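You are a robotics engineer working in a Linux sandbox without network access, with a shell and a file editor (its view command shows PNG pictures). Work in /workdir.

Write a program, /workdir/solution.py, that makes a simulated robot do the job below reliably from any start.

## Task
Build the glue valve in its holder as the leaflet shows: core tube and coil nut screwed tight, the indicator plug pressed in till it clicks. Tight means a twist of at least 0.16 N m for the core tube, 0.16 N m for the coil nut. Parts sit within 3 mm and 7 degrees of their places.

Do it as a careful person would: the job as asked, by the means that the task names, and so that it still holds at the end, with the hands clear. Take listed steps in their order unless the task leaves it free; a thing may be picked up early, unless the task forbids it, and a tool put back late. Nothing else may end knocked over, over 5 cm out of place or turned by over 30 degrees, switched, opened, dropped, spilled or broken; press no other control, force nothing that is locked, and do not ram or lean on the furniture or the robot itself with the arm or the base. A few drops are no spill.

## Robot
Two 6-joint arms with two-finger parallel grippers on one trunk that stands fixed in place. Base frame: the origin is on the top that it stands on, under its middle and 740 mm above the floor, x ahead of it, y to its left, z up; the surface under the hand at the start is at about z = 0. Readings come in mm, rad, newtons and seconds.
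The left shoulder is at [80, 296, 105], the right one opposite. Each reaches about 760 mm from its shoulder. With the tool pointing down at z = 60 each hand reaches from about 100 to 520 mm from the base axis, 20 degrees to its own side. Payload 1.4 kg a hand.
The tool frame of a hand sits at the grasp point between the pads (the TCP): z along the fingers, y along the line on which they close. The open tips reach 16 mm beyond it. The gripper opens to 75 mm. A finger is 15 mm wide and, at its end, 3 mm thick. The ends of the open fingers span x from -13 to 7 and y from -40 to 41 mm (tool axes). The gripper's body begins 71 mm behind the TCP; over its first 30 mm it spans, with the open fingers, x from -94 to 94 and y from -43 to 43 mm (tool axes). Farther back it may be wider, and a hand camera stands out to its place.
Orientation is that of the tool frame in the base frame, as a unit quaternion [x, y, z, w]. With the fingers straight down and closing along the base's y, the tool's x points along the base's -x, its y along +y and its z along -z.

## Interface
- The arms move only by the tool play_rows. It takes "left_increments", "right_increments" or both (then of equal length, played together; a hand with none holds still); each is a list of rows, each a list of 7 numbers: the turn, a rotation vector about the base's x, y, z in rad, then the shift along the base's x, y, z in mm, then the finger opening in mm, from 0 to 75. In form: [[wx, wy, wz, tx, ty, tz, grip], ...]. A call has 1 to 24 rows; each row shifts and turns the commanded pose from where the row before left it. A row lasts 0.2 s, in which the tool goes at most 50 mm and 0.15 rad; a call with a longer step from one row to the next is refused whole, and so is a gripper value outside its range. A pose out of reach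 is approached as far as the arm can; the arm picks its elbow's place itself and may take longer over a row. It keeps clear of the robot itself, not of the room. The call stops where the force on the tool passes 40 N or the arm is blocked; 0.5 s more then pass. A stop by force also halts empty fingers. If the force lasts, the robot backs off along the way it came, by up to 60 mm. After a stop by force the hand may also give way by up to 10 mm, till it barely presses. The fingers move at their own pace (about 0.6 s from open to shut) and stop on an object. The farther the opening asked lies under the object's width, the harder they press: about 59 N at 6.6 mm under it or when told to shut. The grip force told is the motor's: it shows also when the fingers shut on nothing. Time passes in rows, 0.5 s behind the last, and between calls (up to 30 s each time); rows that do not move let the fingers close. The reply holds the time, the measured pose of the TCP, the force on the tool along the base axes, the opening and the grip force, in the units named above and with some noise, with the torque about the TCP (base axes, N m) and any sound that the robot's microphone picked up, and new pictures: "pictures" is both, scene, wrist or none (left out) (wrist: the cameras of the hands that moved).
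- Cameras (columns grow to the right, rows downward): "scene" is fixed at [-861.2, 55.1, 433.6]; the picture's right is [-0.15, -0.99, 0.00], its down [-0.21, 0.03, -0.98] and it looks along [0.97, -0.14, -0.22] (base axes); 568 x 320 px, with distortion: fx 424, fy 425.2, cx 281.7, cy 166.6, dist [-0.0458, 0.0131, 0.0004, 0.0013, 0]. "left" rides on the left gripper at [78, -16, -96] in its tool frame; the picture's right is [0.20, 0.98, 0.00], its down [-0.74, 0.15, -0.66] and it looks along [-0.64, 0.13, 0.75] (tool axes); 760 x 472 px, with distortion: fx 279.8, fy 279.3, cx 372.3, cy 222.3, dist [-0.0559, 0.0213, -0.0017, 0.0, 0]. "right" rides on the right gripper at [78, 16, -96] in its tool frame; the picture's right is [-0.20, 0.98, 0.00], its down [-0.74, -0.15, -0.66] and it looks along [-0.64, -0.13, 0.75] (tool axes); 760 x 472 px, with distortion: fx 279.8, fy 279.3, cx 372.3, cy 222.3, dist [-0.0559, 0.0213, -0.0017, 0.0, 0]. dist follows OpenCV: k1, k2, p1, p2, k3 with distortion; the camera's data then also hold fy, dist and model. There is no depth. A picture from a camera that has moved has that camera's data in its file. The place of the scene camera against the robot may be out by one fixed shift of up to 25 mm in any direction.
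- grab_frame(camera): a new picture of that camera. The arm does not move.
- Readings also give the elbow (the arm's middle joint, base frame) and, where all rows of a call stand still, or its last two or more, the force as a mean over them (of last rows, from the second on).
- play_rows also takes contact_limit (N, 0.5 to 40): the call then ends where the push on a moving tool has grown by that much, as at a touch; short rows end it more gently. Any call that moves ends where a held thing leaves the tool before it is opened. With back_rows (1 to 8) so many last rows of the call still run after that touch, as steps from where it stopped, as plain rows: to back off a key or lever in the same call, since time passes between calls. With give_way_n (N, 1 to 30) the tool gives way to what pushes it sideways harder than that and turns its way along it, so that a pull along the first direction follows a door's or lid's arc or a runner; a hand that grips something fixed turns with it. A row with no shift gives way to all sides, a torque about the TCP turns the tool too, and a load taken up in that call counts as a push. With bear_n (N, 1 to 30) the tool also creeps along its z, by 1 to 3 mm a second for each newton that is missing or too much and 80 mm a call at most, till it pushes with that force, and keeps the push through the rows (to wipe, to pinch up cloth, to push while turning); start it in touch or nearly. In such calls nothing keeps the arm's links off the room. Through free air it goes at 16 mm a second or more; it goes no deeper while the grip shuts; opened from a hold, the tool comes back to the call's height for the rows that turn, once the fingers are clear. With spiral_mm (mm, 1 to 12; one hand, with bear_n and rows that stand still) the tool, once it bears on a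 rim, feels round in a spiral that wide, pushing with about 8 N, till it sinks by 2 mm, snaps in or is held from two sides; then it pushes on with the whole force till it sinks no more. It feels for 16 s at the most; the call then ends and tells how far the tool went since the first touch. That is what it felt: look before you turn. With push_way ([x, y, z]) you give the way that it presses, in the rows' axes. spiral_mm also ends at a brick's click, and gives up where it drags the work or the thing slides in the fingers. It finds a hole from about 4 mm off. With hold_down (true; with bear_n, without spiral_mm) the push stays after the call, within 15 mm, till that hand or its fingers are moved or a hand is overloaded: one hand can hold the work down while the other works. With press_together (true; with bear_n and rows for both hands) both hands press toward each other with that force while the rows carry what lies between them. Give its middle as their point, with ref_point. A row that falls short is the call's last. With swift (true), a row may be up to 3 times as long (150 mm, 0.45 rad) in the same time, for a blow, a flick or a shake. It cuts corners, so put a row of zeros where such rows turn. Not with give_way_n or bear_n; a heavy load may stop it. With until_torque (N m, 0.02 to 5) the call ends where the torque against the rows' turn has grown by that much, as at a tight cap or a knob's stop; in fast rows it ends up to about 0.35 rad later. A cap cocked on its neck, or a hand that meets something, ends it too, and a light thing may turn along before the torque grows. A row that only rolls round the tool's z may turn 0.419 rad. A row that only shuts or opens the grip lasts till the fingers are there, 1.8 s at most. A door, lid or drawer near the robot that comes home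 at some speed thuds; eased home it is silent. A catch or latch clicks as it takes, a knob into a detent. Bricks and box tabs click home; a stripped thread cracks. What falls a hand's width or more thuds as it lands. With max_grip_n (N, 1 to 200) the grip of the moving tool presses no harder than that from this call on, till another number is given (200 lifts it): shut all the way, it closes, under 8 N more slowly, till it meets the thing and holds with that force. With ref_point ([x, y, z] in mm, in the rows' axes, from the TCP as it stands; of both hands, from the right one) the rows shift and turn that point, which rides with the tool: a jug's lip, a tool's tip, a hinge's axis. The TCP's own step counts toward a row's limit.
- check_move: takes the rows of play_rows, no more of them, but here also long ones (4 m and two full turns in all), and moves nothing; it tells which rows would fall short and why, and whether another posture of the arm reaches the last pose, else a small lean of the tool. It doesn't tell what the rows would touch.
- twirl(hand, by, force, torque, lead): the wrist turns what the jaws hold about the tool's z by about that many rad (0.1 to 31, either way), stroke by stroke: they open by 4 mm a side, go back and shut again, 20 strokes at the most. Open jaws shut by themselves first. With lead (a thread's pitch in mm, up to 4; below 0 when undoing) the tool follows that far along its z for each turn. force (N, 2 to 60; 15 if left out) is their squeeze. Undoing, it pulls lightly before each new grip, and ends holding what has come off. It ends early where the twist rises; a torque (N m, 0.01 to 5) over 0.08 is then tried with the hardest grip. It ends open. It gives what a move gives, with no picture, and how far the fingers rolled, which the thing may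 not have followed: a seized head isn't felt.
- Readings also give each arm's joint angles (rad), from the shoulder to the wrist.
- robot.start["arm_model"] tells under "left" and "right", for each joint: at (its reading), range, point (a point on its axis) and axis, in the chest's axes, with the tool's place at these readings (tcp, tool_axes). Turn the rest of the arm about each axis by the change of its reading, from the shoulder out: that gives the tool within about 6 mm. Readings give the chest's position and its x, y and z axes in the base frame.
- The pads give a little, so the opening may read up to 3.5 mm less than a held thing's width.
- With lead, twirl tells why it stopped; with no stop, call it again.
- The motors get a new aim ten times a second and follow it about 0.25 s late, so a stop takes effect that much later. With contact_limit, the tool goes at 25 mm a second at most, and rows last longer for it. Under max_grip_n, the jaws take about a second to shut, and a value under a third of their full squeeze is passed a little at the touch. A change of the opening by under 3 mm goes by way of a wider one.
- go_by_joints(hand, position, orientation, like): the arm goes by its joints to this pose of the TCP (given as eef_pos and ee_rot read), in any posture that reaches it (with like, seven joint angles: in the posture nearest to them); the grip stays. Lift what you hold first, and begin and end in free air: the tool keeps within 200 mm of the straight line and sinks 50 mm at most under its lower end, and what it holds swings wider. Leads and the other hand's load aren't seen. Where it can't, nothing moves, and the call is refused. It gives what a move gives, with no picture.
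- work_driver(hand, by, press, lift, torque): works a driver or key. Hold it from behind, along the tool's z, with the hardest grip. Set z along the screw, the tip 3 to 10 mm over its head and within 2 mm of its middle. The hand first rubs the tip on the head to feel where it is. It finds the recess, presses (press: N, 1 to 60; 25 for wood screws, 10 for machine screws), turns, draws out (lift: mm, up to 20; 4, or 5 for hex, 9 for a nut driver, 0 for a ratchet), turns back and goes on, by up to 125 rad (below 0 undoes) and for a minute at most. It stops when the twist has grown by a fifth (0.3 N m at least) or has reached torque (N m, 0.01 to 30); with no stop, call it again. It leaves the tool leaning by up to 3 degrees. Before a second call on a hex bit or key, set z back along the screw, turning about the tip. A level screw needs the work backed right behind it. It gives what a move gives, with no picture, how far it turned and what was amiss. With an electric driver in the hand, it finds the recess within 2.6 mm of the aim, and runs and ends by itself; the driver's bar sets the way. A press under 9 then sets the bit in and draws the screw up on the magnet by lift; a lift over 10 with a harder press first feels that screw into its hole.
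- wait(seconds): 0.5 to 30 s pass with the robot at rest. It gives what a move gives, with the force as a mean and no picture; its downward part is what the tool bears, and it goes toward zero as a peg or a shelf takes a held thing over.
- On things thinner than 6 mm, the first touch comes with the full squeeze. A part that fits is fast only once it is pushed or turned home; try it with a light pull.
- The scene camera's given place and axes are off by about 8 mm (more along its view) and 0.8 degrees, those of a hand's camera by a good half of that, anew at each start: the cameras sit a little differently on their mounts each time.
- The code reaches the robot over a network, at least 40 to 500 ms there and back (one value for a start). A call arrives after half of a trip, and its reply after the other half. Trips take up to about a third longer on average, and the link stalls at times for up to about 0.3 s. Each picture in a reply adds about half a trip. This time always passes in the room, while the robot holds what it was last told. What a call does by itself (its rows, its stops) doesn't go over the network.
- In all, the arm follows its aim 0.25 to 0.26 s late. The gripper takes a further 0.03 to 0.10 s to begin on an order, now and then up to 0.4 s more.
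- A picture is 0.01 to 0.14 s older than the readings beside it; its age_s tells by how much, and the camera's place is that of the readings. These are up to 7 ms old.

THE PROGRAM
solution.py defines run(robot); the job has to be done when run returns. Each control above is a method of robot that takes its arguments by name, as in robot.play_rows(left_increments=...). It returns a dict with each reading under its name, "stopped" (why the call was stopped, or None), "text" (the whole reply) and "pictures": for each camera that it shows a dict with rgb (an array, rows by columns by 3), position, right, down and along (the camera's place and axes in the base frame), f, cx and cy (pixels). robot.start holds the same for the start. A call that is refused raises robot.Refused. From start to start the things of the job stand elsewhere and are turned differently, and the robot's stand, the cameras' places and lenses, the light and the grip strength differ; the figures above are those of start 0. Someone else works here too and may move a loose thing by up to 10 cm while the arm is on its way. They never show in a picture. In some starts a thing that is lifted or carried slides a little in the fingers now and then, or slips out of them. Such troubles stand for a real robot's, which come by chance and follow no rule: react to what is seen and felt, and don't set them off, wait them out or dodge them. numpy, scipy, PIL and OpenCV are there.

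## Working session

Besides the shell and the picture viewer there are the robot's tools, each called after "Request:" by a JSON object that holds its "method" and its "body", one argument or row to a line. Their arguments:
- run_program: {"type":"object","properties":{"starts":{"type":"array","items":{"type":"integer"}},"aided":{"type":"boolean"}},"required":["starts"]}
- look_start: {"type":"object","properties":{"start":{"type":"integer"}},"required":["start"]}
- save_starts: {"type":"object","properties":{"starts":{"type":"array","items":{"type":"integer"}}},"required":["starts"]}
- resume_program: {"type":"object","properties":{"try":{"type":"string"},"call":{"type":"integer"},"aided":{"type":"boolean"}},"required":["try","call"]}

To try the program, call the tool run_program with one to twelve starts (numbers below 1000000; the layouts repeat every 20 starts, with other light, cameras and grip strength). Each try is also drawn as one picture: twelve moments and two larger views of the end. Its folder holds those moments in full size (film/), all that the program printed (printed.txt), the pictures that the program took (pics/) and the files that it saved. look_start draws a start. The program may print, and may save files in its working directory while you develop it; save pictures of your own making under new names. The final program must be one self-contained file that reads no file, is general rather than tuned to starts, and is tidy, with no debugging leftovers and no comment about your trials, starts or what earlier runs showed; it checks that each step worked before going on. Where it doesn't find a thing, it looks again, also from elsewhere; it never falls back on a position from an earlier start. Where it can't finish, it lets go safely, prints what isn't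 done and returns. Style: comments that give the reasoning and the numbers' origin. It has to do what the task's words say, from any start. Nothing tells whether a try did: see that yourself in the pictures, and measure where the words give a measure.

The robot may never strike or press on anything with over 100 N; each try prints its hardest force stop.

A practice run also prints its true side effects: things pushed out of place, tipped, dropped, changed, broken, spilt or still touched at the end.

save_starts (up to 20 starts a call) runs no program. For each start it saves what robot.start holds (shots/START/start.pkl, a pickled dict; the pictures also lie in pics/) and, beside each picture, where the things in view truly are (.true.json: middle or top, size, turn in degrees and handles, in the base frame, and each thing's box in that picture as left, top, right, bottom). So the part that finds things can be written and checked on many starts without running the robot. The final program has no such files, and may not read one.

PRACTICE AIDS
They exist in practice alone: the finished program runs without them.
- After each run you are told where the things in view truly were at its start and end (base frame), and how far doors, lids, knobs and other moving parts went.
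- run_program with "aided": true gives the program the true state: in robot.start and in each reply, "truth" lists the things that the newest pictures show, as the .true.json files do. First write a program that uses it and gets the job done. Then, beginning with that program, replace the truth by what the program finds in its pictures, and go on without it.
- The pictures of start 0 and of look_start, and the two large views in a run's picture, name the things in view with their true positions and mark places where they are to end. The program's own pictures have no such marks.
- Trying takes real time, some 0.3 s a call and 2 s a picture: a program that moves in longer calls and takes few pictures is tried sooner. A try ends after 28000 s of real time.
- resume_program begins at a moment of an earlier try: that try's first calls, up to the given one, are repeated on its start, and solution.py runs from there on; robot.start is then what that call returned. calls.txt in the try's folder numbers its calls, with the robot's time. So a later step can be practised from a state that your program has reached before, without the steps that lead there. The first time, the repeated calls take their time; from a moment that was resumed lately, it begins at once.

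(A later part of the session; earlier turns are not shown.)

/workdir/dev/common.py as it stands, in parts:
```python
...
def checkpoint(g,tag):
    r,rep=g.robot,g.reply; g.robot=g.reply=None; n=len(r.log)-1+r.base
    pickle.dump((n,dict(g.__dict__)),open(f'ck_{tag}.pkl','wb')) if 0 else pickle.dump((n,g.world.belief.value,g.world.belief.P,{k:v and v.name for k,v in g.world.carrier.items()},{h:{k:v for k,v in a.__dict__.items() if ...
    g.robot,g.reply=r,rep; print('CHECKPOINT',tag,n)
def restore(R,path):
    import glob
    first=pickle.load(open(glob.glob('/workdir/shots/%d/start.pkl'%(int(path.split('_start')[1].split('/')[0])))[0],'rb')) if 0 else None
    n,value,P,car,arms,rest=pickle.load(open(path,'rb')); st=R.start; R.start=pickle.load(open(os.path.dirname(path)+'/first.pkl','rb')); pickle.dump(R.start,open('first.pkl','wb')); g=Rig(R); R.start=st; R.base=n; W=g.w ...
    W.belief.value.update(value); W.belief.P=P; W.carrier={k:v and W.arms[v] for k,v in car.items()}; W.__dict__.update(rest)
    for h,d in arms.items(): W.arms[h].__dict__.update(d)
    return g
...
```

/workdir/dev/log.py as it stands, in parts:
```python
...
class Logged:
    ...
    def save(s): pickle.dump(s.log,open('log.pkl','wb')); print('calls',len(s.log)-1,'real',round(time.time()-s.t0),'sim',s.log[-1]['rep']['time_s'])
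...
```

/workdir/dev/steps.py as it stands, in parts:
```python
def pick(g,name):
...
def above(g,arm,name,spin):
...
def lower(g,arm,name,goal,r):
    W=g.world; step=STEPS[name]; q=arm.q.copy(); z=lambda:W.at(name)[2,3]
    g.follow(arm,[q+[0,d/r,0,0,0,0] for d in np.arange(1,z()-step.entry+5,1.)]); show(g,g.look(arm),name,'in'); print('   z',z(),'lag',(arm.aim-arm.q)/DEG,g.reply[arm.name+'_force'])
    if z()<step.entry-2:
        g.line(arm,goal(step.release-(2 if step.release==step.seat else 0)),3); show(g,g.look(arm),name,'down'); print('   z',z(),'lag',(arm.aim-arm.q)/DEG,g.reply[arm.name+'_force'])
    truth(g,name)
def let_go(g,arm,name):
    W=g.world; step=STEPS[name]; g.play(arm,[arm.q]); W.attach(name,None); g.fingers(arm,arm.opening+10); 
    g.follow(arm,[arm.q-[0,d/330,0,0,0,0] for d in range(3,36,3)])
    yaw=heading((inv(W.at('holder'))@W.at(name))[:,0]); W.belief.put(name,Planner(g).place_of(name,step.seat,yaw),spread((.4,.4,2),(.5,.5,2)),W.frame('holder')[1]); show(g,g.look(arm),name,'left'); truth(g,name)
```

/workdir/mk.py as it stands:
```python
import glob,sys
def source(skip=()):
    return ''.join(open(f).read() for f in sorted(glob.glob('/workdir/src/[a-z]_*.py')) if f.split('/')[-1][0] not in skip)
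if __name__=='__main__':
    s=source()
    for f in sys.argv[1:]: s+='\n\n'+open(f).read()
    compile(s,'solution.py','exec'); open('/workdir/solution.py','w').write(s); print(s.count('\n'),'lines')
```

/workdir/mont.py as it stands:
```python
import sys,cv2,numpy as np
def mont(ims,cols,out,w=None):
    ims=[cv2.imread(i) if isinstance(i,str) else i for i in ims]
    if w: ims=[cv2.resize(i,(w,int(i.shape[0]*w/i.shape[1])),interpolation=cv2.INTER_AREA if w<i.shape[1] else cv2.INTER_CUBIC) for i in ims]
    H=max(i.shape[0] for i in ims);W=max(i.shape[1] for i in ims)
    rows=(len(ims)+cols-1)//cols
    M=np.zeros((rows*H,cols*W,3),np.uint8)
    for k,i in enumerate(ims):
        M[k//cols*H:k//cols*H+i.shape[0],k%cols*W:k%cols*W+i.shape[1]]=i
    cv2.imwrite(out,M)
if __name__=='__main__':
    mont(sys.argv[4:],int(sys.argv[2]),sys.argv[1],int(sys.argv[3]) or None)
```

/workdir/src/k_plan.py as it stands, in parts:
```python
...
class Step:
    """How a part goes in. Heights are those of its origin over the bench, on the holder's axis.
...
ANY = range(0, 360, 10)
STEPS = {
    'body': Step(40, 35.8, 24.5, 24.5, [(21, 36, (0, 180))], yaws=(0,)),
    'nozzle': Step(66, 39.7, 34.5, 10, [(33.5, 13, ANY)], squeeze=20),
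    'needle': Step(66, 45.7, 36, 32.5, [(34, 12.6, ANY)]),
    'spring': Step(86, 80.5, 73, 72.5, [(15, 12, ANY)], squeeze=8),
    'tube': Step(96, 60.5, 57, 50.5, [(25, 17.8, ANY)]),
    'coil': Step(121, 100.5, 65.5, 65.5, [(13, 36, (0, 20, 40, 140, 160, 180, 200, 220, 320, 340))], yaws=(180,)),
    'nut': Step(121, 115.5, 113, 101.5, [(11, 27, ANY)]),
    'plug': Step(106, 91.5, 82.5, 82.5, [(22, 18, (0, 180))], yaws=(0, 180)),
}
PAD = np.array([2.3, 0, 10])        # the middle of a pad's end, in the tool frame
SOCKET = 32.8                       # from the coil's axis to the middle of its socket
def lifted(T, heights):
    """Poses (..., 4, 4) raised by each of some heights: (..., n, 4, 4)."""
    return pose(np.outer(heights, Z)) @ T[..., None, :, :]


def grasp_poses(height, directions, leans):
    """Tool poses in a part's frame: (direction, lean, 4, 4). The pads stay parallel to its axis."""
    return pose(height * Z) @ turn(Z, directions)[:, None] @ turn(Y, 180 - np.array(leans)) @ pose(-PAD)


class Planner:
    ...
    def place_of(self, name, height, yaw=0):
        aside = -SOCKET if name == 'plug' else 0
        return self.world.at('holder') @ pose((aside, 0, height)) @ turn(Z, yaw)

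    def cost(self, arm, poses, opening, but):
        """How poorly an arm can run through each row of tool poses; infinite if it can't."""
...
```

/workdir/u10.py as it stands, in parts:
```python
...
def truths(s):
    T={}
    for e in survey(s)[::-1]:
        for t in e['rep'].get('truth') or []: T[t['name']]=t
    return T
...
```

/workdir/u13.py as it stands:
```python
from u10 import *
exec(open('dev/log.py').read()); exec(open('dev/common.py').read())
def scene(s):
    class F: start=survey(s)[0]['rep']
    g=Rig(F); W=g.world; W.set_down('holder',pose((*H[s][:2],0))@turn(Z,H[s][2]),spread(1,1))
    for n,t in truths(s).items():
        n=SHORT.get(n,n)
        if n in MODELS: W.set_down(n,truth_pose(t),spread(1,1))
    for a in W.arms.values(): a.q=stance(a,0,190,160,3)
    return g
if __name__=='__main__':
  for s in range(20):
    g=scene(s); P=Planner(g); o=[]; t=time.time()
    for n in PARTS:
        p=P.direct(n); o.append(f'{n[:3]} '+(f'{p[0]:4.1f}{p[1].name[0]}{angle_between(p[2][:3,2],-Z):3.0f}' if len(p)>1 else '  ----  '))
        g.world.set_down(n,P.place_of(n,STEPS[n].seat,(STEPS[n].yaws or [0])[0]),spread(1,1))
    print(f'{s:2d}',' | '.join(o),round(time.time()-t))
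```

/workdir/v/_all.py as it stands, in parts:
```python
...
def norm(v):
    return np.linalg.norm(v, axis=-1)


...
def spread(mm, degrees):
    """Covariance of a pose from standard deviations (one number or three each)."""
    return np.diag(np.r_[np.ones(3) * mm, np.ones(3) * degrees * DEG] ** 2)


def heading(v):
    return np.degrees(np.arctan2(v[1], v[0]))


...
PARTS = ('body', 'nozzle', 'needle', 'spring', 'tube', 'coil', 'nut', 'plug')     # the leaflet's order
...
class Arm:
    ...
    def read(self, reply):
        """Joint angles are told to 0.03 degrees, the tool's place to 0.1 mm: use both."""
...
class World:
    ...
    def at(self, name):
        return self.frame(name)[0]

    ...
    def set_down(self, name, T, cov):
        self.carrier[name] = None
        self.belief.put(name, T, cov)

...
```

View /workdir/runs/011_start1/film.png

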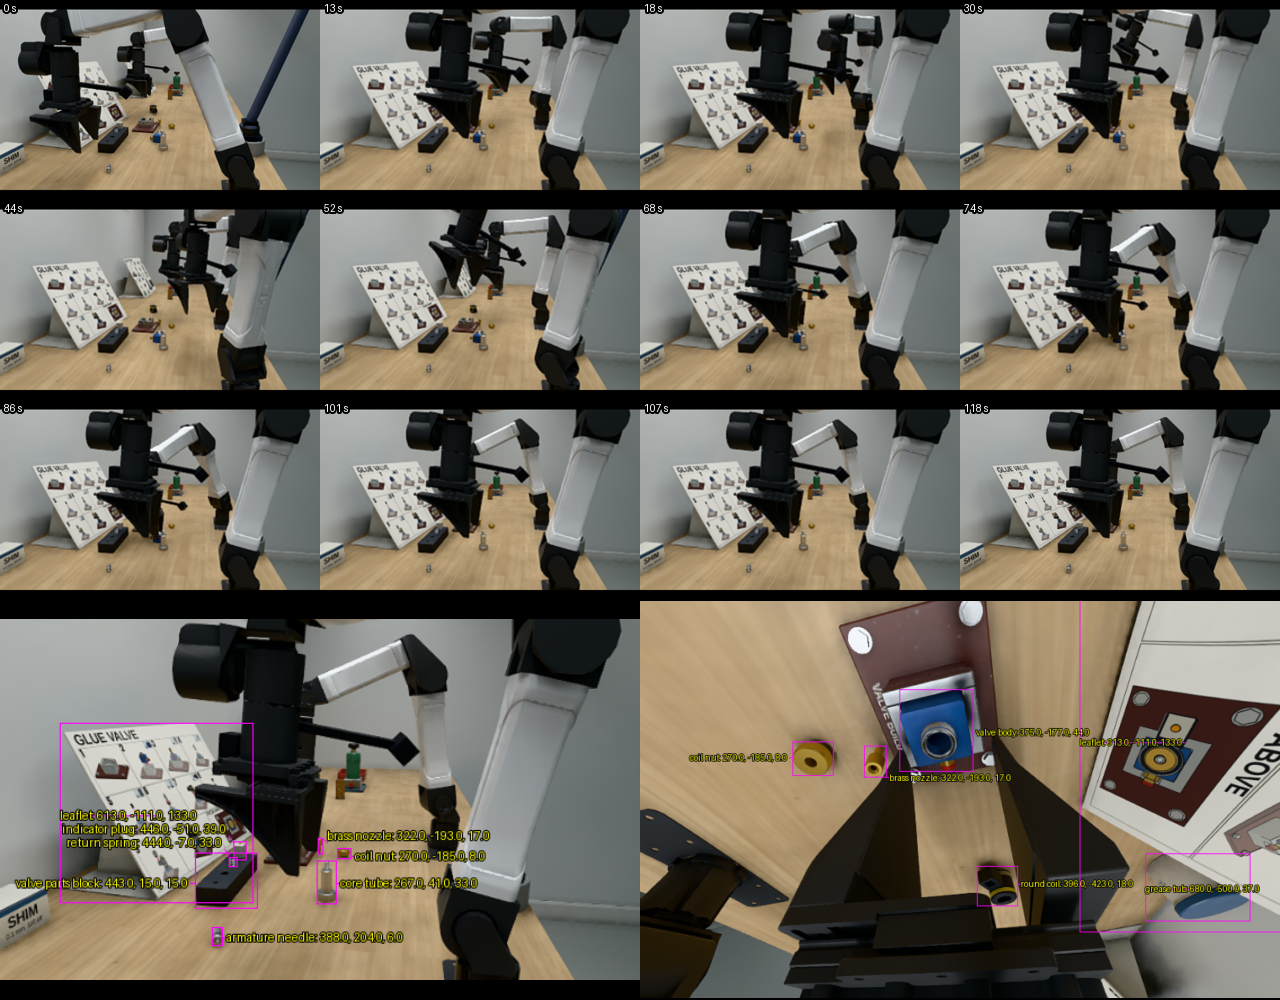

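```bash
cd /workdir; python3 - <<'E'
import re
s=open('src/k_plan.py').read()
a=s.index("STEPS = {"); b=s.index("PAD =")
s=s[:a]+'''STEPS = {
    'body': Step(41, 35.8, 25.8, 25.8, [(22, 36, (0, 180))], yaws=(0,)),
    'nozzle': Step(67, 41, 36.3, 10, [(33.5, 13, ANY)], squeeze=20),
    'needle': Step(67, 47, 38, 33.5, [(35, 12.6, ANY)]),
    'spring': Step(87, 81.5, 74, 73.5, [(15, 12, ANY)], squeeze=8),
    'tube': Step(97, 61.7, 58, 51.8, [(25, 17.8, ANY)]),
    'coil': Step(122, 101.8, 66.8, 66.8, [(13, 36, (0, 20, 40, 140, 160, 180, 200, 220, 320, 340))], yaws=(180,)),
    'nut': Step(122, 116.8, 114, 102.8, [(11, 27, ANY)]),
    'plug': Step(107, 92.8, 83.8, 83.8, [(22, 18, (0, 180))], yaws=(0, 180)),
}
'''+s[b:]
open('src/k_plan.py','w').write(s)
E
cat > u14.py <<'E'
from u13 import *
leans=np.array([-75,-67,-60,-52,-45,45,52,60,67,75])
for s in (1,3,15,12):
    g=scene(s); P=Planner(g); W=g.world
    for n in PARTS[:2]: W.set_down(n,P.place_of(n,STEPS[n].seat),spread(1,1))
    for arm in W.arms.values():
        v=W.at('holder')[:3,3]-arm.links.base; az=heading(v)-heading(W.at('holder')[:,0]); dirs=np.arange(0,360,20)
        if norm(v[:2])>560: continue
        G=grasp_poses(35,dirs+az,leans); low=P.place_of('needle',38)@G
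        c=P.cost(arm,lifted(low,(0,15,29)),18,['needle'])
        print(s,arm.name,norm(v[:2]).round(),'   dir',dirs)
        for k,l in enumerate(leans):
            if np.isfinite(c[:,k]).any(): print(f'  lean {l:4d} xz {G[0,k][2,0]:5.2f}',' '.join('   .' if np.isinf(x) else f'{x:4.0f}' for x in c[:,k]))
E
python3 u14.py
```

```text
1 right 345.0    dir [  0  20  40  60  80 100 120 140 160 180 200 220 240 260 280 300 320 340]
  lean  -75 xz  0.97    .    .    .    .    .    .    8    .    .    .    .    .   33    .    .    .    .    .
  lean  -67 xz  0.92    .    .    .    .    .    6    6    .    .    .    .    .    6    5    .    .    .    .
  lean  -60 xz  0.87    .    .    .    .    .    4    5    .    .    .    .    .    5    4    .    .    .    .
  lean  -52 xz  0.79    .    .    .    .    .    3    4    .    .    .    .    .    4    3    .    .    .    .
  lean  -45 xz  0.71    .    .    .    .    .    3    4    .    .    .    .    .    4    3    .    .    .    .
  lean   45 xz -0.71    1    1    2    3    4    .    .    .    .    .    .    .    .    .    4    3    2    1
  lean   52 xz -0.79    1    2    2    3    4    .    .    .    .    .    .    .    .    .    4    3    2    2
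  lean   60 xz -0.87    1    2    3    4    6    .    .    .    .    .    .    .    .    .    6    4    3    2
  lean   67 xz -0.92    4    2    3    5    .    .    .    .    .    .    .    .    .    .    .    5    3    6
3 right 393.0    dir [  0  20  40  60  80 100 120 140 160 180 200 220 240 260 280 300 320 340]
  lean  -75 xz  0.97    .    .    .    .    .    .   16    .    .    .    .    .    .    .    .    .    .    .
  lean  -67 xz  0.92    .    .    .    .    .    .    6    .    .    .    .    .   12    .    .    .    .    .
  lean  -60 xz  0.87    .    .    .    .    .    4    5    .    .    .    .    .    5    7    .    .    .    .
  lean  -52 xz  0.79    .    .    .    .    .    4    4    .    .    .    .    .    4    4    .    .    .    .
  lean  -45 xz  0.71    .    .    .    .    .    3    4    .    .    .    .    .    4    3    .    .    .    .
  lean   45 xz -0.71    1    1    2    3    4    .    .    .    .    .    .    .    .    .    4    3    2    1
  lean   52 xz -0.79    1    2    2    4    5    .    .    .    .    .    .    .    .    .    4    3    2    1
  lean   60 xz -0.87    1    3    3    5    7    .    .    .    .    .    .    .    .    .    6    4    3    2
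  lean   67 xz -0.92    2    7    9    5    .    .    .    .    .    .    .    .    .    .    .    5    3    2
3 left 421.0    dir [  0  20  40  60  80 100 120 140 160 180 200 220 240 260 280 300 320 340]
  lean  -75 xz  0.97    .    .    .    .    .    .    .    .    .    .    .    .   10    .    .    .    .    .
  lean  -67 xz  0.92    .    .    .    .    .    .    .    .    .    .    .    .    6    .    .    .    .    .
  lean  -60 xz  0.87    .    .    .    .    .    .    .    .    .    .    .    .    5    5    .    .    .    .
  lean  -52 xz  0.79    .    .    .    .    .    6    7    .    .    .    .    .    4    4    .    .    .    .
  lean  -45 xz  0.71    .    .    .    .    .    4    4    .    .    .    .    .    4    4    .    .    .    .
  lean   45 xz -0.71    1    2    2    3    4    .    .    .    .    .    .    .    .    .    5    4    3    2
  lean   52 xz -0.79    1    2    2    3    5    .    .    .    .    .    .    .    .    .    .    .    .    2
  lean   60 xz -0.87    1    2    3    4    .    .    .    .    .    .    .    .    .    .    .    .    .    3
  lean   67 xz -0.92    1    2    3    5    .    .    .    .    .    .    .    .    .    .    .    .    .    3
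15 right 453.0    dir [  0  20  40  60  80 100 120 140 160 180 200 220 240 260 280 300 320 340]
  lean  -75 xz  0.97    .    .    .    .    .    .   18    .    .    .    .    .   20    .    .    .    .    .
  lean  -67 xz  0.92    .    .    .    .    .    .    7    .    .    .    .    .    7    .    .    .    .    .
  lean  -60 xz  0.87    .    .    .    .    .    .    5    .    .    .    .    .    5    .    .    .    .    .
  lean  -52 xz  0.79    .    .    .    .    .    5    5    .    .    .    .    .    5    5    .    .    .    .
  lean  -45 xz  0.71    .    .    .    .    .    4    4    .    .    .    .    .    4    4    .    .    .    .
  lean   45 xz -0.71    2    2    3    3    .    .    .    .    .    .    .    .    .    .    .    3    3    2
  lean   52 xz -0.79    2    2    3    4    .    .    .    .    .    .    .    .    .    .    .    4    3    2
  lean   60 xz -0.87    2    2    3    4    .    .    .    .    .    .    .    .    .    .    .    4    3    2
  lean   67 xz -0.92    2    2    3    5    .    .    .    .    .    .    .    .    .    .    .    5    3    2
15 left 421.0    dir [  0  20  40  60  80 100 120 140 160 180 200 220 240 260 280 300 320 340]
  lean  -75 xz  0.97    .    .    .    .    .    .    .    .    .    .    .    .   17    .    .    .    .    .
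  lean  -67 xz  0.92    .    .    .    .    .    .    .    .    .    .    .    .    6    .    .    .    .    .
  lean  -60 xz  0.87    .    .    .    .    .    .    .    .    .    .    .    .    5    5    .    .    .    .
  lean  -52 xz  0.79    .    .    .    .    .    6    7    .    .    .    .    .    4    4    .    .    .    .
  lean  -45 xz  0.71    .    .    .    .    .    4    4    .    .    .    .    .    4    4    .    .    .    .
  lean   45 xz -0.71    1    2    2    3    4    .    .    .    .    .    .    .    .    .    5    4    3    2
  lean   52 xz -0.79    1    2    2    3    5    .    .    .    .    .    .    .    .    .    .    .    .    2
  lean   60 xz -0.87    1    2    3    4    .    .    .    .    .    .    .    .    .    .    .    .    .    2
  lean   67 xz -0.92    2    2    3    5    .    .    .    .    .    .    .    .    .    .    .    .    .    2
12 right 340.0    dir [  0  20  40  60  80 100 120 140 160 180 200 220 240 260 280 300 320 340]
  lean  -75 xz  0.97    .    .    .    .    .    .    .    .    .    .    .    .    9    .    .    .    .    .
  lean  -67 xz  0.92    .    .    .    .    .    .    .    .    .    .    .    .    6    5    .    .    .    .
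  lean  -60 xz  0.87    .    .    .    .    .    .    .    .    .    .    .    .    5    4    .    .    .    .
  lean  -52 xz  0.79    .    .    .    .    .    8    .    .    .    .    .    .    4    3    .    .    .    .
  lean  -45 xz  0.71    .    .    .    .    .    4    5    .    .    .    .    .    4    3    .    .    .    .
  lean   45 xz -0.71    1    1    2    3    4    .    .    .    .    .    .    .    .    .    4    4    4    2
  lean   52 xz -0.79    1    2    2    3    4    .    .    .    .    .    .    .    .    .    5   90    .    2
  lean   60 xz -0.87    1    2    3    4    6    .    .    .    .    .    .    .    .    .    6    .    .    3
  lean   67 xz -0.92    1    2    3    5    .    .    .    .    .    .    .    .    .    .    .    .    .   10
12 left 436.0    dir [  0  20  40  60  80 100 120 140 160 180 200 220 240 260 280 300 320 340]
  lean  -52 xz  0.79    .    .    .    .    .    4    7    .    .    .    .    .    .    .    .    .    .    .
  lean  -45 xz  0.71    .    .    .    .    .    4    4    .    .    .    .    .    5    5    .    .    .    .
  lean   45 xz -0.71    2    2    3    4    5    .    .    .    .    .    .    .    .    .    4    3    3    2
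  lean   52 xz -0.79    .    2   13    .    6    .    .    .    .    .    .    .    .    .    5    4    .    .
  lean   60 xz -0.87    .    3    .    .    .    .    .    .    .    .    .    .    .    .    .    5    .    .
  lean   67 xz -0.92    .    2    .    .    .    .    .    .    .    .    .    .    .    .    .    6    .    .
```

```bash
cd /workdir; cat > dev/e2.py <<'E'
def run(robot):
    R=Logged(robot)
    try:
        g=restore(R,'/workdir/runs/011_start1/ck_body.pkl')
        for name in ('nozzle',):
            arm,spin=pick(g,name); goal,r=above(g,arm,name,spin); lower(g,arm,name,goal,r); let_go(g,arm,name); checkpoint(g,name)
    except Exception: traceback.print_exc()
    R.save()
E
python3 mk.py dev/log.py dev/common.py dev/steps.py dev/e2.py; tail -3 runs/011_start1/calls.txt | cut -c1-200
```

```text
1220 lines
56 113.3 s play_rows
57 116.6 s play_rows
58 117.6 s play_rows
```

Request:
{"method": "resume_program", "body": {
  "try": "011_start1",
  "call": 58,
  "aided": true
}}

```text
start 1: the program ran to its end; ended at 169 s after 27 calls; force stops 0; side effects: none; picture: runs/012_start1/film.png
truly, at the start (base frame, mm): valve body middle [300.0, -29.0, 18.0], turned -7.0 degrees; brass nozzle middle [322.0, -193.0, 17.0], turned -150.0 degrees; armature needle middle [388.0, 204.0, 6.0], turned -157.0 degrees; return spring middle [444.0, -7.0, 33.0], turned -88.0 degrees; round coil middle [396.0, -423.0, 18.0], turned -64.0 degrees; core tube middle [267.0, 41.0, 33.0], turned 31.0 degrees; coil nut middle [270.0, -185.0, 8.0], turned -136.0 degrees; indicator plug middle [446.0, -51.0, 39.0], turned -88.0 degrees; leaflet middle [613.0, -111.0, 133.0], turned -93.0 degrees; shim carton middle [680.0, 250.0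, 26.0], turned -90.0 degrees; valve parts block middle [443.0, 15.0, 15.0], turned -88.0 degrees
truly, at the end (base frame, mm): valve body middle [375.0, -177.0, 44.0], turned -90.0 degrees; brass nozzle middle [375.0, -170.0, 31.0], turned -148.0 degrees; armature needle middle [388.0, 204.0, 6.0], turned -157.0 degrees; return spring middle [444.0, -7.0, 33.0], turned -88.0 degrees; round coil middle [396.0, -423.0, 18.0], turned -64.0 degrees; core tube middle [267.0, 41.0, 33.0], turned 31.0 degrees; coil nut middle [270.0, -185.0, 8.0], turned -136.0 degrees; indicator plug middle [446.0, -51.0, 39.0], turned -88.0 degrees; valve parts block middle [443.0, 15.0, 15.0], turned -88.0 degrees; leaflet middle [613.0, -111.0, 133.0], turned -93.0 degrees
nozzle plan 3.629594879443573 ('right', -60, np.float64(0.0))
60 over nozzle {'holder': '0.71/1.5', 'nozzle': '0.69/0.1'} in holder [ 23.02 -53.38  -0.31] tilt 0.1 sd [0.13 0.17 0.13]
62 near nozzle {'holder': '0.68/1.5', 'nozzle': '0.65/0.2', 'plug': '0.34/0.4', 'spring': '0.35/0.6'} in holder [ 23.02 -53.4   -0.32] tilt 0.1 sd [0.12 0.16 0.13]
64 round nozzle {'holder': '0.59/1.5', 'nozzle': '0.66/0.5'} in holder [ 23.01 -53.41  -0.33] tilt 0.1 sd [0.12 0.14 0.12]
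   opening 12.0 18.2
69 shut nozzle {'holder': '0.70/2.0', 'body': '0.31/0.3', 'nozzle': '0.42/1.9'} in holder [ 23.1  -53.33  -0.29] tilt 0.6 sd [0.29 0.26 0.32]
71 up nozzle {'holder': '0.79/1.0', 'nozzle': '0.59/1.0', 'spring': '0.33/0.1'} in holder [ 23.97 -54.86  26.1 ] tilt 1.1 sd [0.31 0.24 0.42]
   truth nozzle ([321.0, -194.0, 43.0], -149.0, 1, [26.0, 60.0]) believed [ 323.24 -193.46   26.2 ]
73 clear nozzle {'holder': '0.67/1.0', 'nozzle': '0.14/0.3'} in holder [ 0.05 -1.53 66.04] tilt 0.2 sd [0.39 0.32 0.52]
77 hover True 0 nozzle {'holder': '0.65/0.6', 'nozzle': '0.18/0.3'} in holder [-0.1   0.62 43.96] tilt 0.4 sd [0.38 0.31 0.51]
   truth nozzle ([375.0, -170.0, 57.0], -148.0, 2, [39.0, 74.0]) believed [ 378.75 -169.41   44.01]
79 in nozzle {'holder': '0.64/0.7', 'nozzle': '0.29/0.4'} in holder [ 0.35 -0.45 38.26] tilt 0.5 sd [0.37 0.3  0.5 ]
   z 38.30834271359784 lag [-0.21  1.34 -0.14  0.08 -0.1  -0.  ] [-0.5, -0.6, 1.4]
81 down nozzle {'holder': '0.65/1.3', 'nozzle': '0.27/0.2'} in holder [ 0.18 -0.26 36.57] tilt 0.3 sd [0.37 0.3  0.5 ]
   z 36.62409685745168 lag [-0.14 -0.97  1.13 -0.99 -0.87  0.04] [3.2, 1.0, 3.2]
   truth nozzle ([375.0, -171.0, 49.0], -148.0, 2, [32.0, 66.0]) believed [ 377.81 -169.66   36.62]
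85 left nozzle {'holder': '0.68/0.9'} in holder [-0.  0. 10.] tilt 0.1 sd [0.4 0.4 2. ]
   truth nozzle ([375.0, -170.0, 31.0], -148.0, 0, [14.0, 48.0]) believed [ 378.05 -169.46   10.05]
CHECKPOINT nozzle 85
calls 27 real 38 sim 168.5
```

```bash
cd /workdir; python3 mont.py v/a.png 5 0 runs/012_start1/o/*.png
```

```text
(no output)
```

View /workdir/v/a.png

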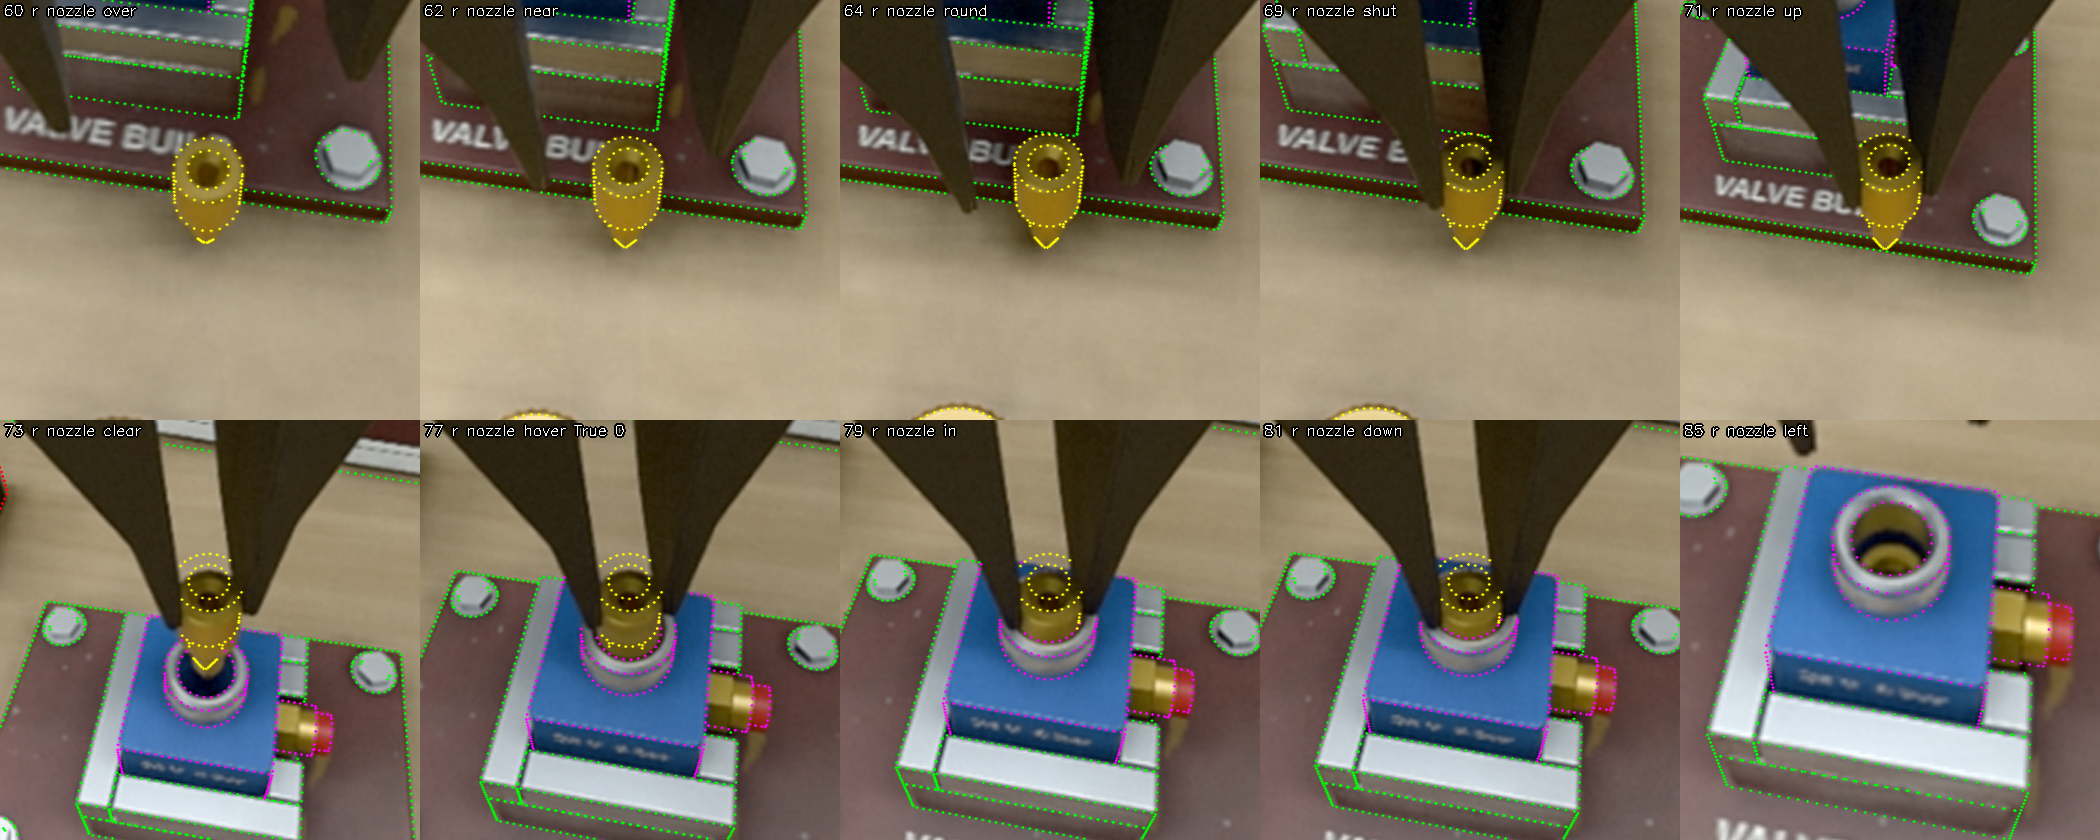

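```bash
cd /workdir
python3 - <<'E'
from u10 import *
o={}
for s in range(20):
    for n,t in truths(s).items():
        if n not in('valve body','brass nozzle','armature needle','return spring','core tube','round coil','coil nut','indicator plug','valve parts block','leaflet'): o.setdefault((n,tuple(t['size'])),[]).append((s,*map(int,t['centre'][:2])))
for k,v in o.items(): print(k,v)
E
cat shapes.py | head -60
```

```text
('shim carton', (95.0, 62.0, 52.0)) [(0, 304, 375), (1, 680, 250), (2, 680, 550), (3, 630, 400), (4, 680, 350), (5, 630, 450), (6, 304, 375), (7, 680, 450), (8, 680, 550), (9, 680, 250), (10, 680, 450), (11, 680, 250), (12, 233, 445), (13, 680, 550), (14, 680, 350), (15, 680, 450), (16, 630, 450), (17, 630, 400), (19, 680, 450)]
('exchange valve', (132.0, 50.0, 46.0)) [(1, 295, 720), (9, 295, 720), (11, 295, 720)]
('clogged element', (32.0, 32.0, 64.0)) [(2, 365, -510), (3, 315, -660), (4, 365, -710), (5, 315, -610), (7, 365, -610), (8, 365, -510), (10, 365, -610), (12, 760, -527), (13, 365, -510), (14, 365, -710), (15, 365, -610), (16, 315, -610), (17, 315, -660), (18, 365, -510), (19, 365, -610)]
('filter cover', (52.0, 52.0, 94.0)) [(2, 345, -710), (8, 345, -710), (13, 345, -710), (18, 345, -710)]
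('grease tub', (81.0, 81.0, 73.0)) [(2, 680, -200), (3, 630, -350), (4, 680, -400), (5, 630, -300), (7, 680, -300), (8, 680, -200), (10, 680, -300), (12, 764, -85), (13, 680, -200), (14, 680, -400), (15, 680, -300), (16, 630, -300), (17, 630, -350), (18, 680, -200), (19, 680, -300)]
from lib import *
def side(x,z): return pose((x,0,z))@turn(Y,90)
def body(g):
    a,h,rn,hn,rb,zi,r1,x1,r2,x2=g
    return [box('blue',(-a,a),(-a,a),(0,h)),Lathe('steel',[(rn,h),(rn,hn),(rb,hn),(rb,h)],mute=(3,)),Lathe('brass',[(r1,a),(r1,x1),(0,x1)],side(0,zi)),Lathe('red',[(0,x1),(r2,x1),(r2,x2),(0,x2)],side(0,zi))]
def nozzle(g):
    r0,z1,r1,z2,r2,z3,r3,z4=g
    return [Lathe('brass',[(0,0),(r0,0),(r1,z1),(r1,z2),(r2,z4),(r2,z3),(r3,z3),(0,z3-8)],mute=(2,3))]
def needle(g):
    r0,z1,r1,zb0,zb1,z2,r2,z3,z4=g
    return [Lathe('steel',[(0,0),(r0,0),(r0,z1),(r1,z4),(r1,zb0),(r1,zb1),(r1,z2),(r2,z2),(r2,z3),(0,z3)])]
def tube(g):
    r0,z0,r1,z1,r2,z2=g
    return [Lathe('steel',[(0,0),(r0,0),(r0,z0),(r1,z0),(r1,z1),(r2,z1),(r2,z2),(0,z2)])]
def coil(g):
    r,h,rh,y0,y1,s0,s1,bx,by,b0,b1,k0,k1,ky=g
    return [Lathe('black',[(0,0),(r,0),(r,s0),(r,s1),(r,y0),(r,y1),(r,h),(rh,h),(rh,0)],mute=(8,)),box('black',(14,bx),(-by,by),(b0,b1)),box('black',(k0,k1),(-ky,ky),(b1-1,b1+.05))]
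def nut(g):
    r,h,rh,c,c2,d,d2=g
    return [Lathe('brass',[(0,0),(r-d,0),(r,d2),(r,h-c2),(r-c,h),(rh,h),(rh,0)],mute=(3,6))]
def plug(g):
    a,b,z0,z1,r,z2,ta,tb=g
    return [box('cream',(-a,a),(-b,b),(z0,z1)),Lathe('orange',[(r,z1),(r,z2),(0,z2)]),box('black',(-ta,ta),(-tb,tb),(0,z0))]
def spring(g):
    r,ri,h=g
    return [Lathe('steel',[(r,6),(r,h),(ri,h),(ri,6)],mute=(0,3))]
def rack(g):
    a,b,h,x1,r1,x2,r2=g
    return [box('black',(-a,a),(-b,b),(0,h))]+[Lathe('black',[(r,h+.05),(0,h+.05)],pose((x,0,0))) for x,r in((x1,r1),(x2,r2))]
G={'valve body':(body,[18,26,10,36,6.8,12,6.5,28.5,4.5,33]),'brass nozzle':(nozzle,[.7,8,3.6,19,6.5,34,3.9,20]),'armature needle':(needle,[1.2,13.8,6.4,30,32.6,40,3,48,14.2]),
'core tube':(tube,[15,15,9,50,3.9,65]),'round coil':(coil,[18,36,9.6,27.5,33,2,7,45,11,6,26,24,40.5,5.7]),'coil nut':(nut,[13.5,16,4.2,1.5,1.5,2,3]),'indicator plug':(plug,[11,9,9,32,4,35,6,4]),'return spring':(spring,[6,4.2,18]),'valve parts block':(rack,[90,26,30,-22,7,-66,7])}
def truth_pose(t):
    n=t['name']; c=np.array(t['centre']); R=turn(Z,t['yaw'])
    off={'valve body':7,'round coil':13.5}.get(n,0)
    if n=='round coil': R=R@turn(Z,180)
    if t['tilt']>45: return pose(c)@R@turn(X,90)@pose((0,0,-t['size'][2]/2))
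    return pose(c)@R@pose((-off,0,-t['size'][2]/2))
def refine(make,g,obs,fixed=(),cov=spread(3,1),iters=8,gs=1.5,reaches=(4,3,3,2,2,1.5,1.5,1.5,1.5,1.5),verbose=True):
    """obs: [view,T_prior,T,hiding]"""
    g=np.array(g,float); g0=g.copy(); n=len(g); prior=inv(cov)
    for it in range(iters):
        reach=reaches[it]; M=make(g); Ms=[make(g+1e-4*np.eye(n)[k]) if k not in fixed else None for k in range(n)]
        Gp=np.diag([1e6 if k in fixed else 1/gs**2 for k in range(n)]); S=Gp.copy(); b=-Gp@(g-g0); keep=[]; Q=[]
        for v,T0,T,hid in obs:
            gap=2.003*norm(v.eye-T[:3,3])/v.K[0,0]
            raw=lambda M:[np.vstack(x) for x in zip(*(s.edges(apply(inv(T),v.eye),gap) for s in M))]
            P,D=raw(M); Wp=apply(T,P); ok=v.shows(Wp,[(M,T),*hid]); uv=v.pixels(Wp[ok]); nn=unit(v.pixels(apply(T,P+.1*D)[ok])-uv)[:,::-1]*[-1,1]
            off,w=v.nearest_edges(uv,nn,reach); A=v.sensitivity(Wp[ok],nn,T[:3,3]); B=np.zeros((len(uv),n))
            for k in range(n):
                if Ms[k] and (Pk:=raw(Ms[k])[0]).shape==P.shape: B[:,k]=((v.pixels(apply(T,Pk[ok]))-uv)*nn).sum(1)/1e-4
            B[abs(B)>50]=0; Q.append((w*np.exp(-.5*(off/.6)**2)).mean()); w=w/(1+(off/(reach*.45))**2)**2
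            Hi=inv((A.T*w)@A+prior); C=(A.T*w)@B; a=A.T@(w*off)-prior@change_to(T,T0)
            S+=(B.T*w)@B-C.T@Hi@C; b+=B.T@(w*off)-C.T@Hi@a; keep.append((Hi,C,a))
        dg=np.linalg.solve(S,b); g+=dg
        for o,(Hi,C,a) in zip(obs,keep): o[2]=nudge(o[2],Hi@(a-C@dg))
    if verbose: print('g',g.round(2).tolist(),'\n  sd',np.sqrt(np.diag(inv(S))).round(2),'q',np.round(Q,2))
    return g
```

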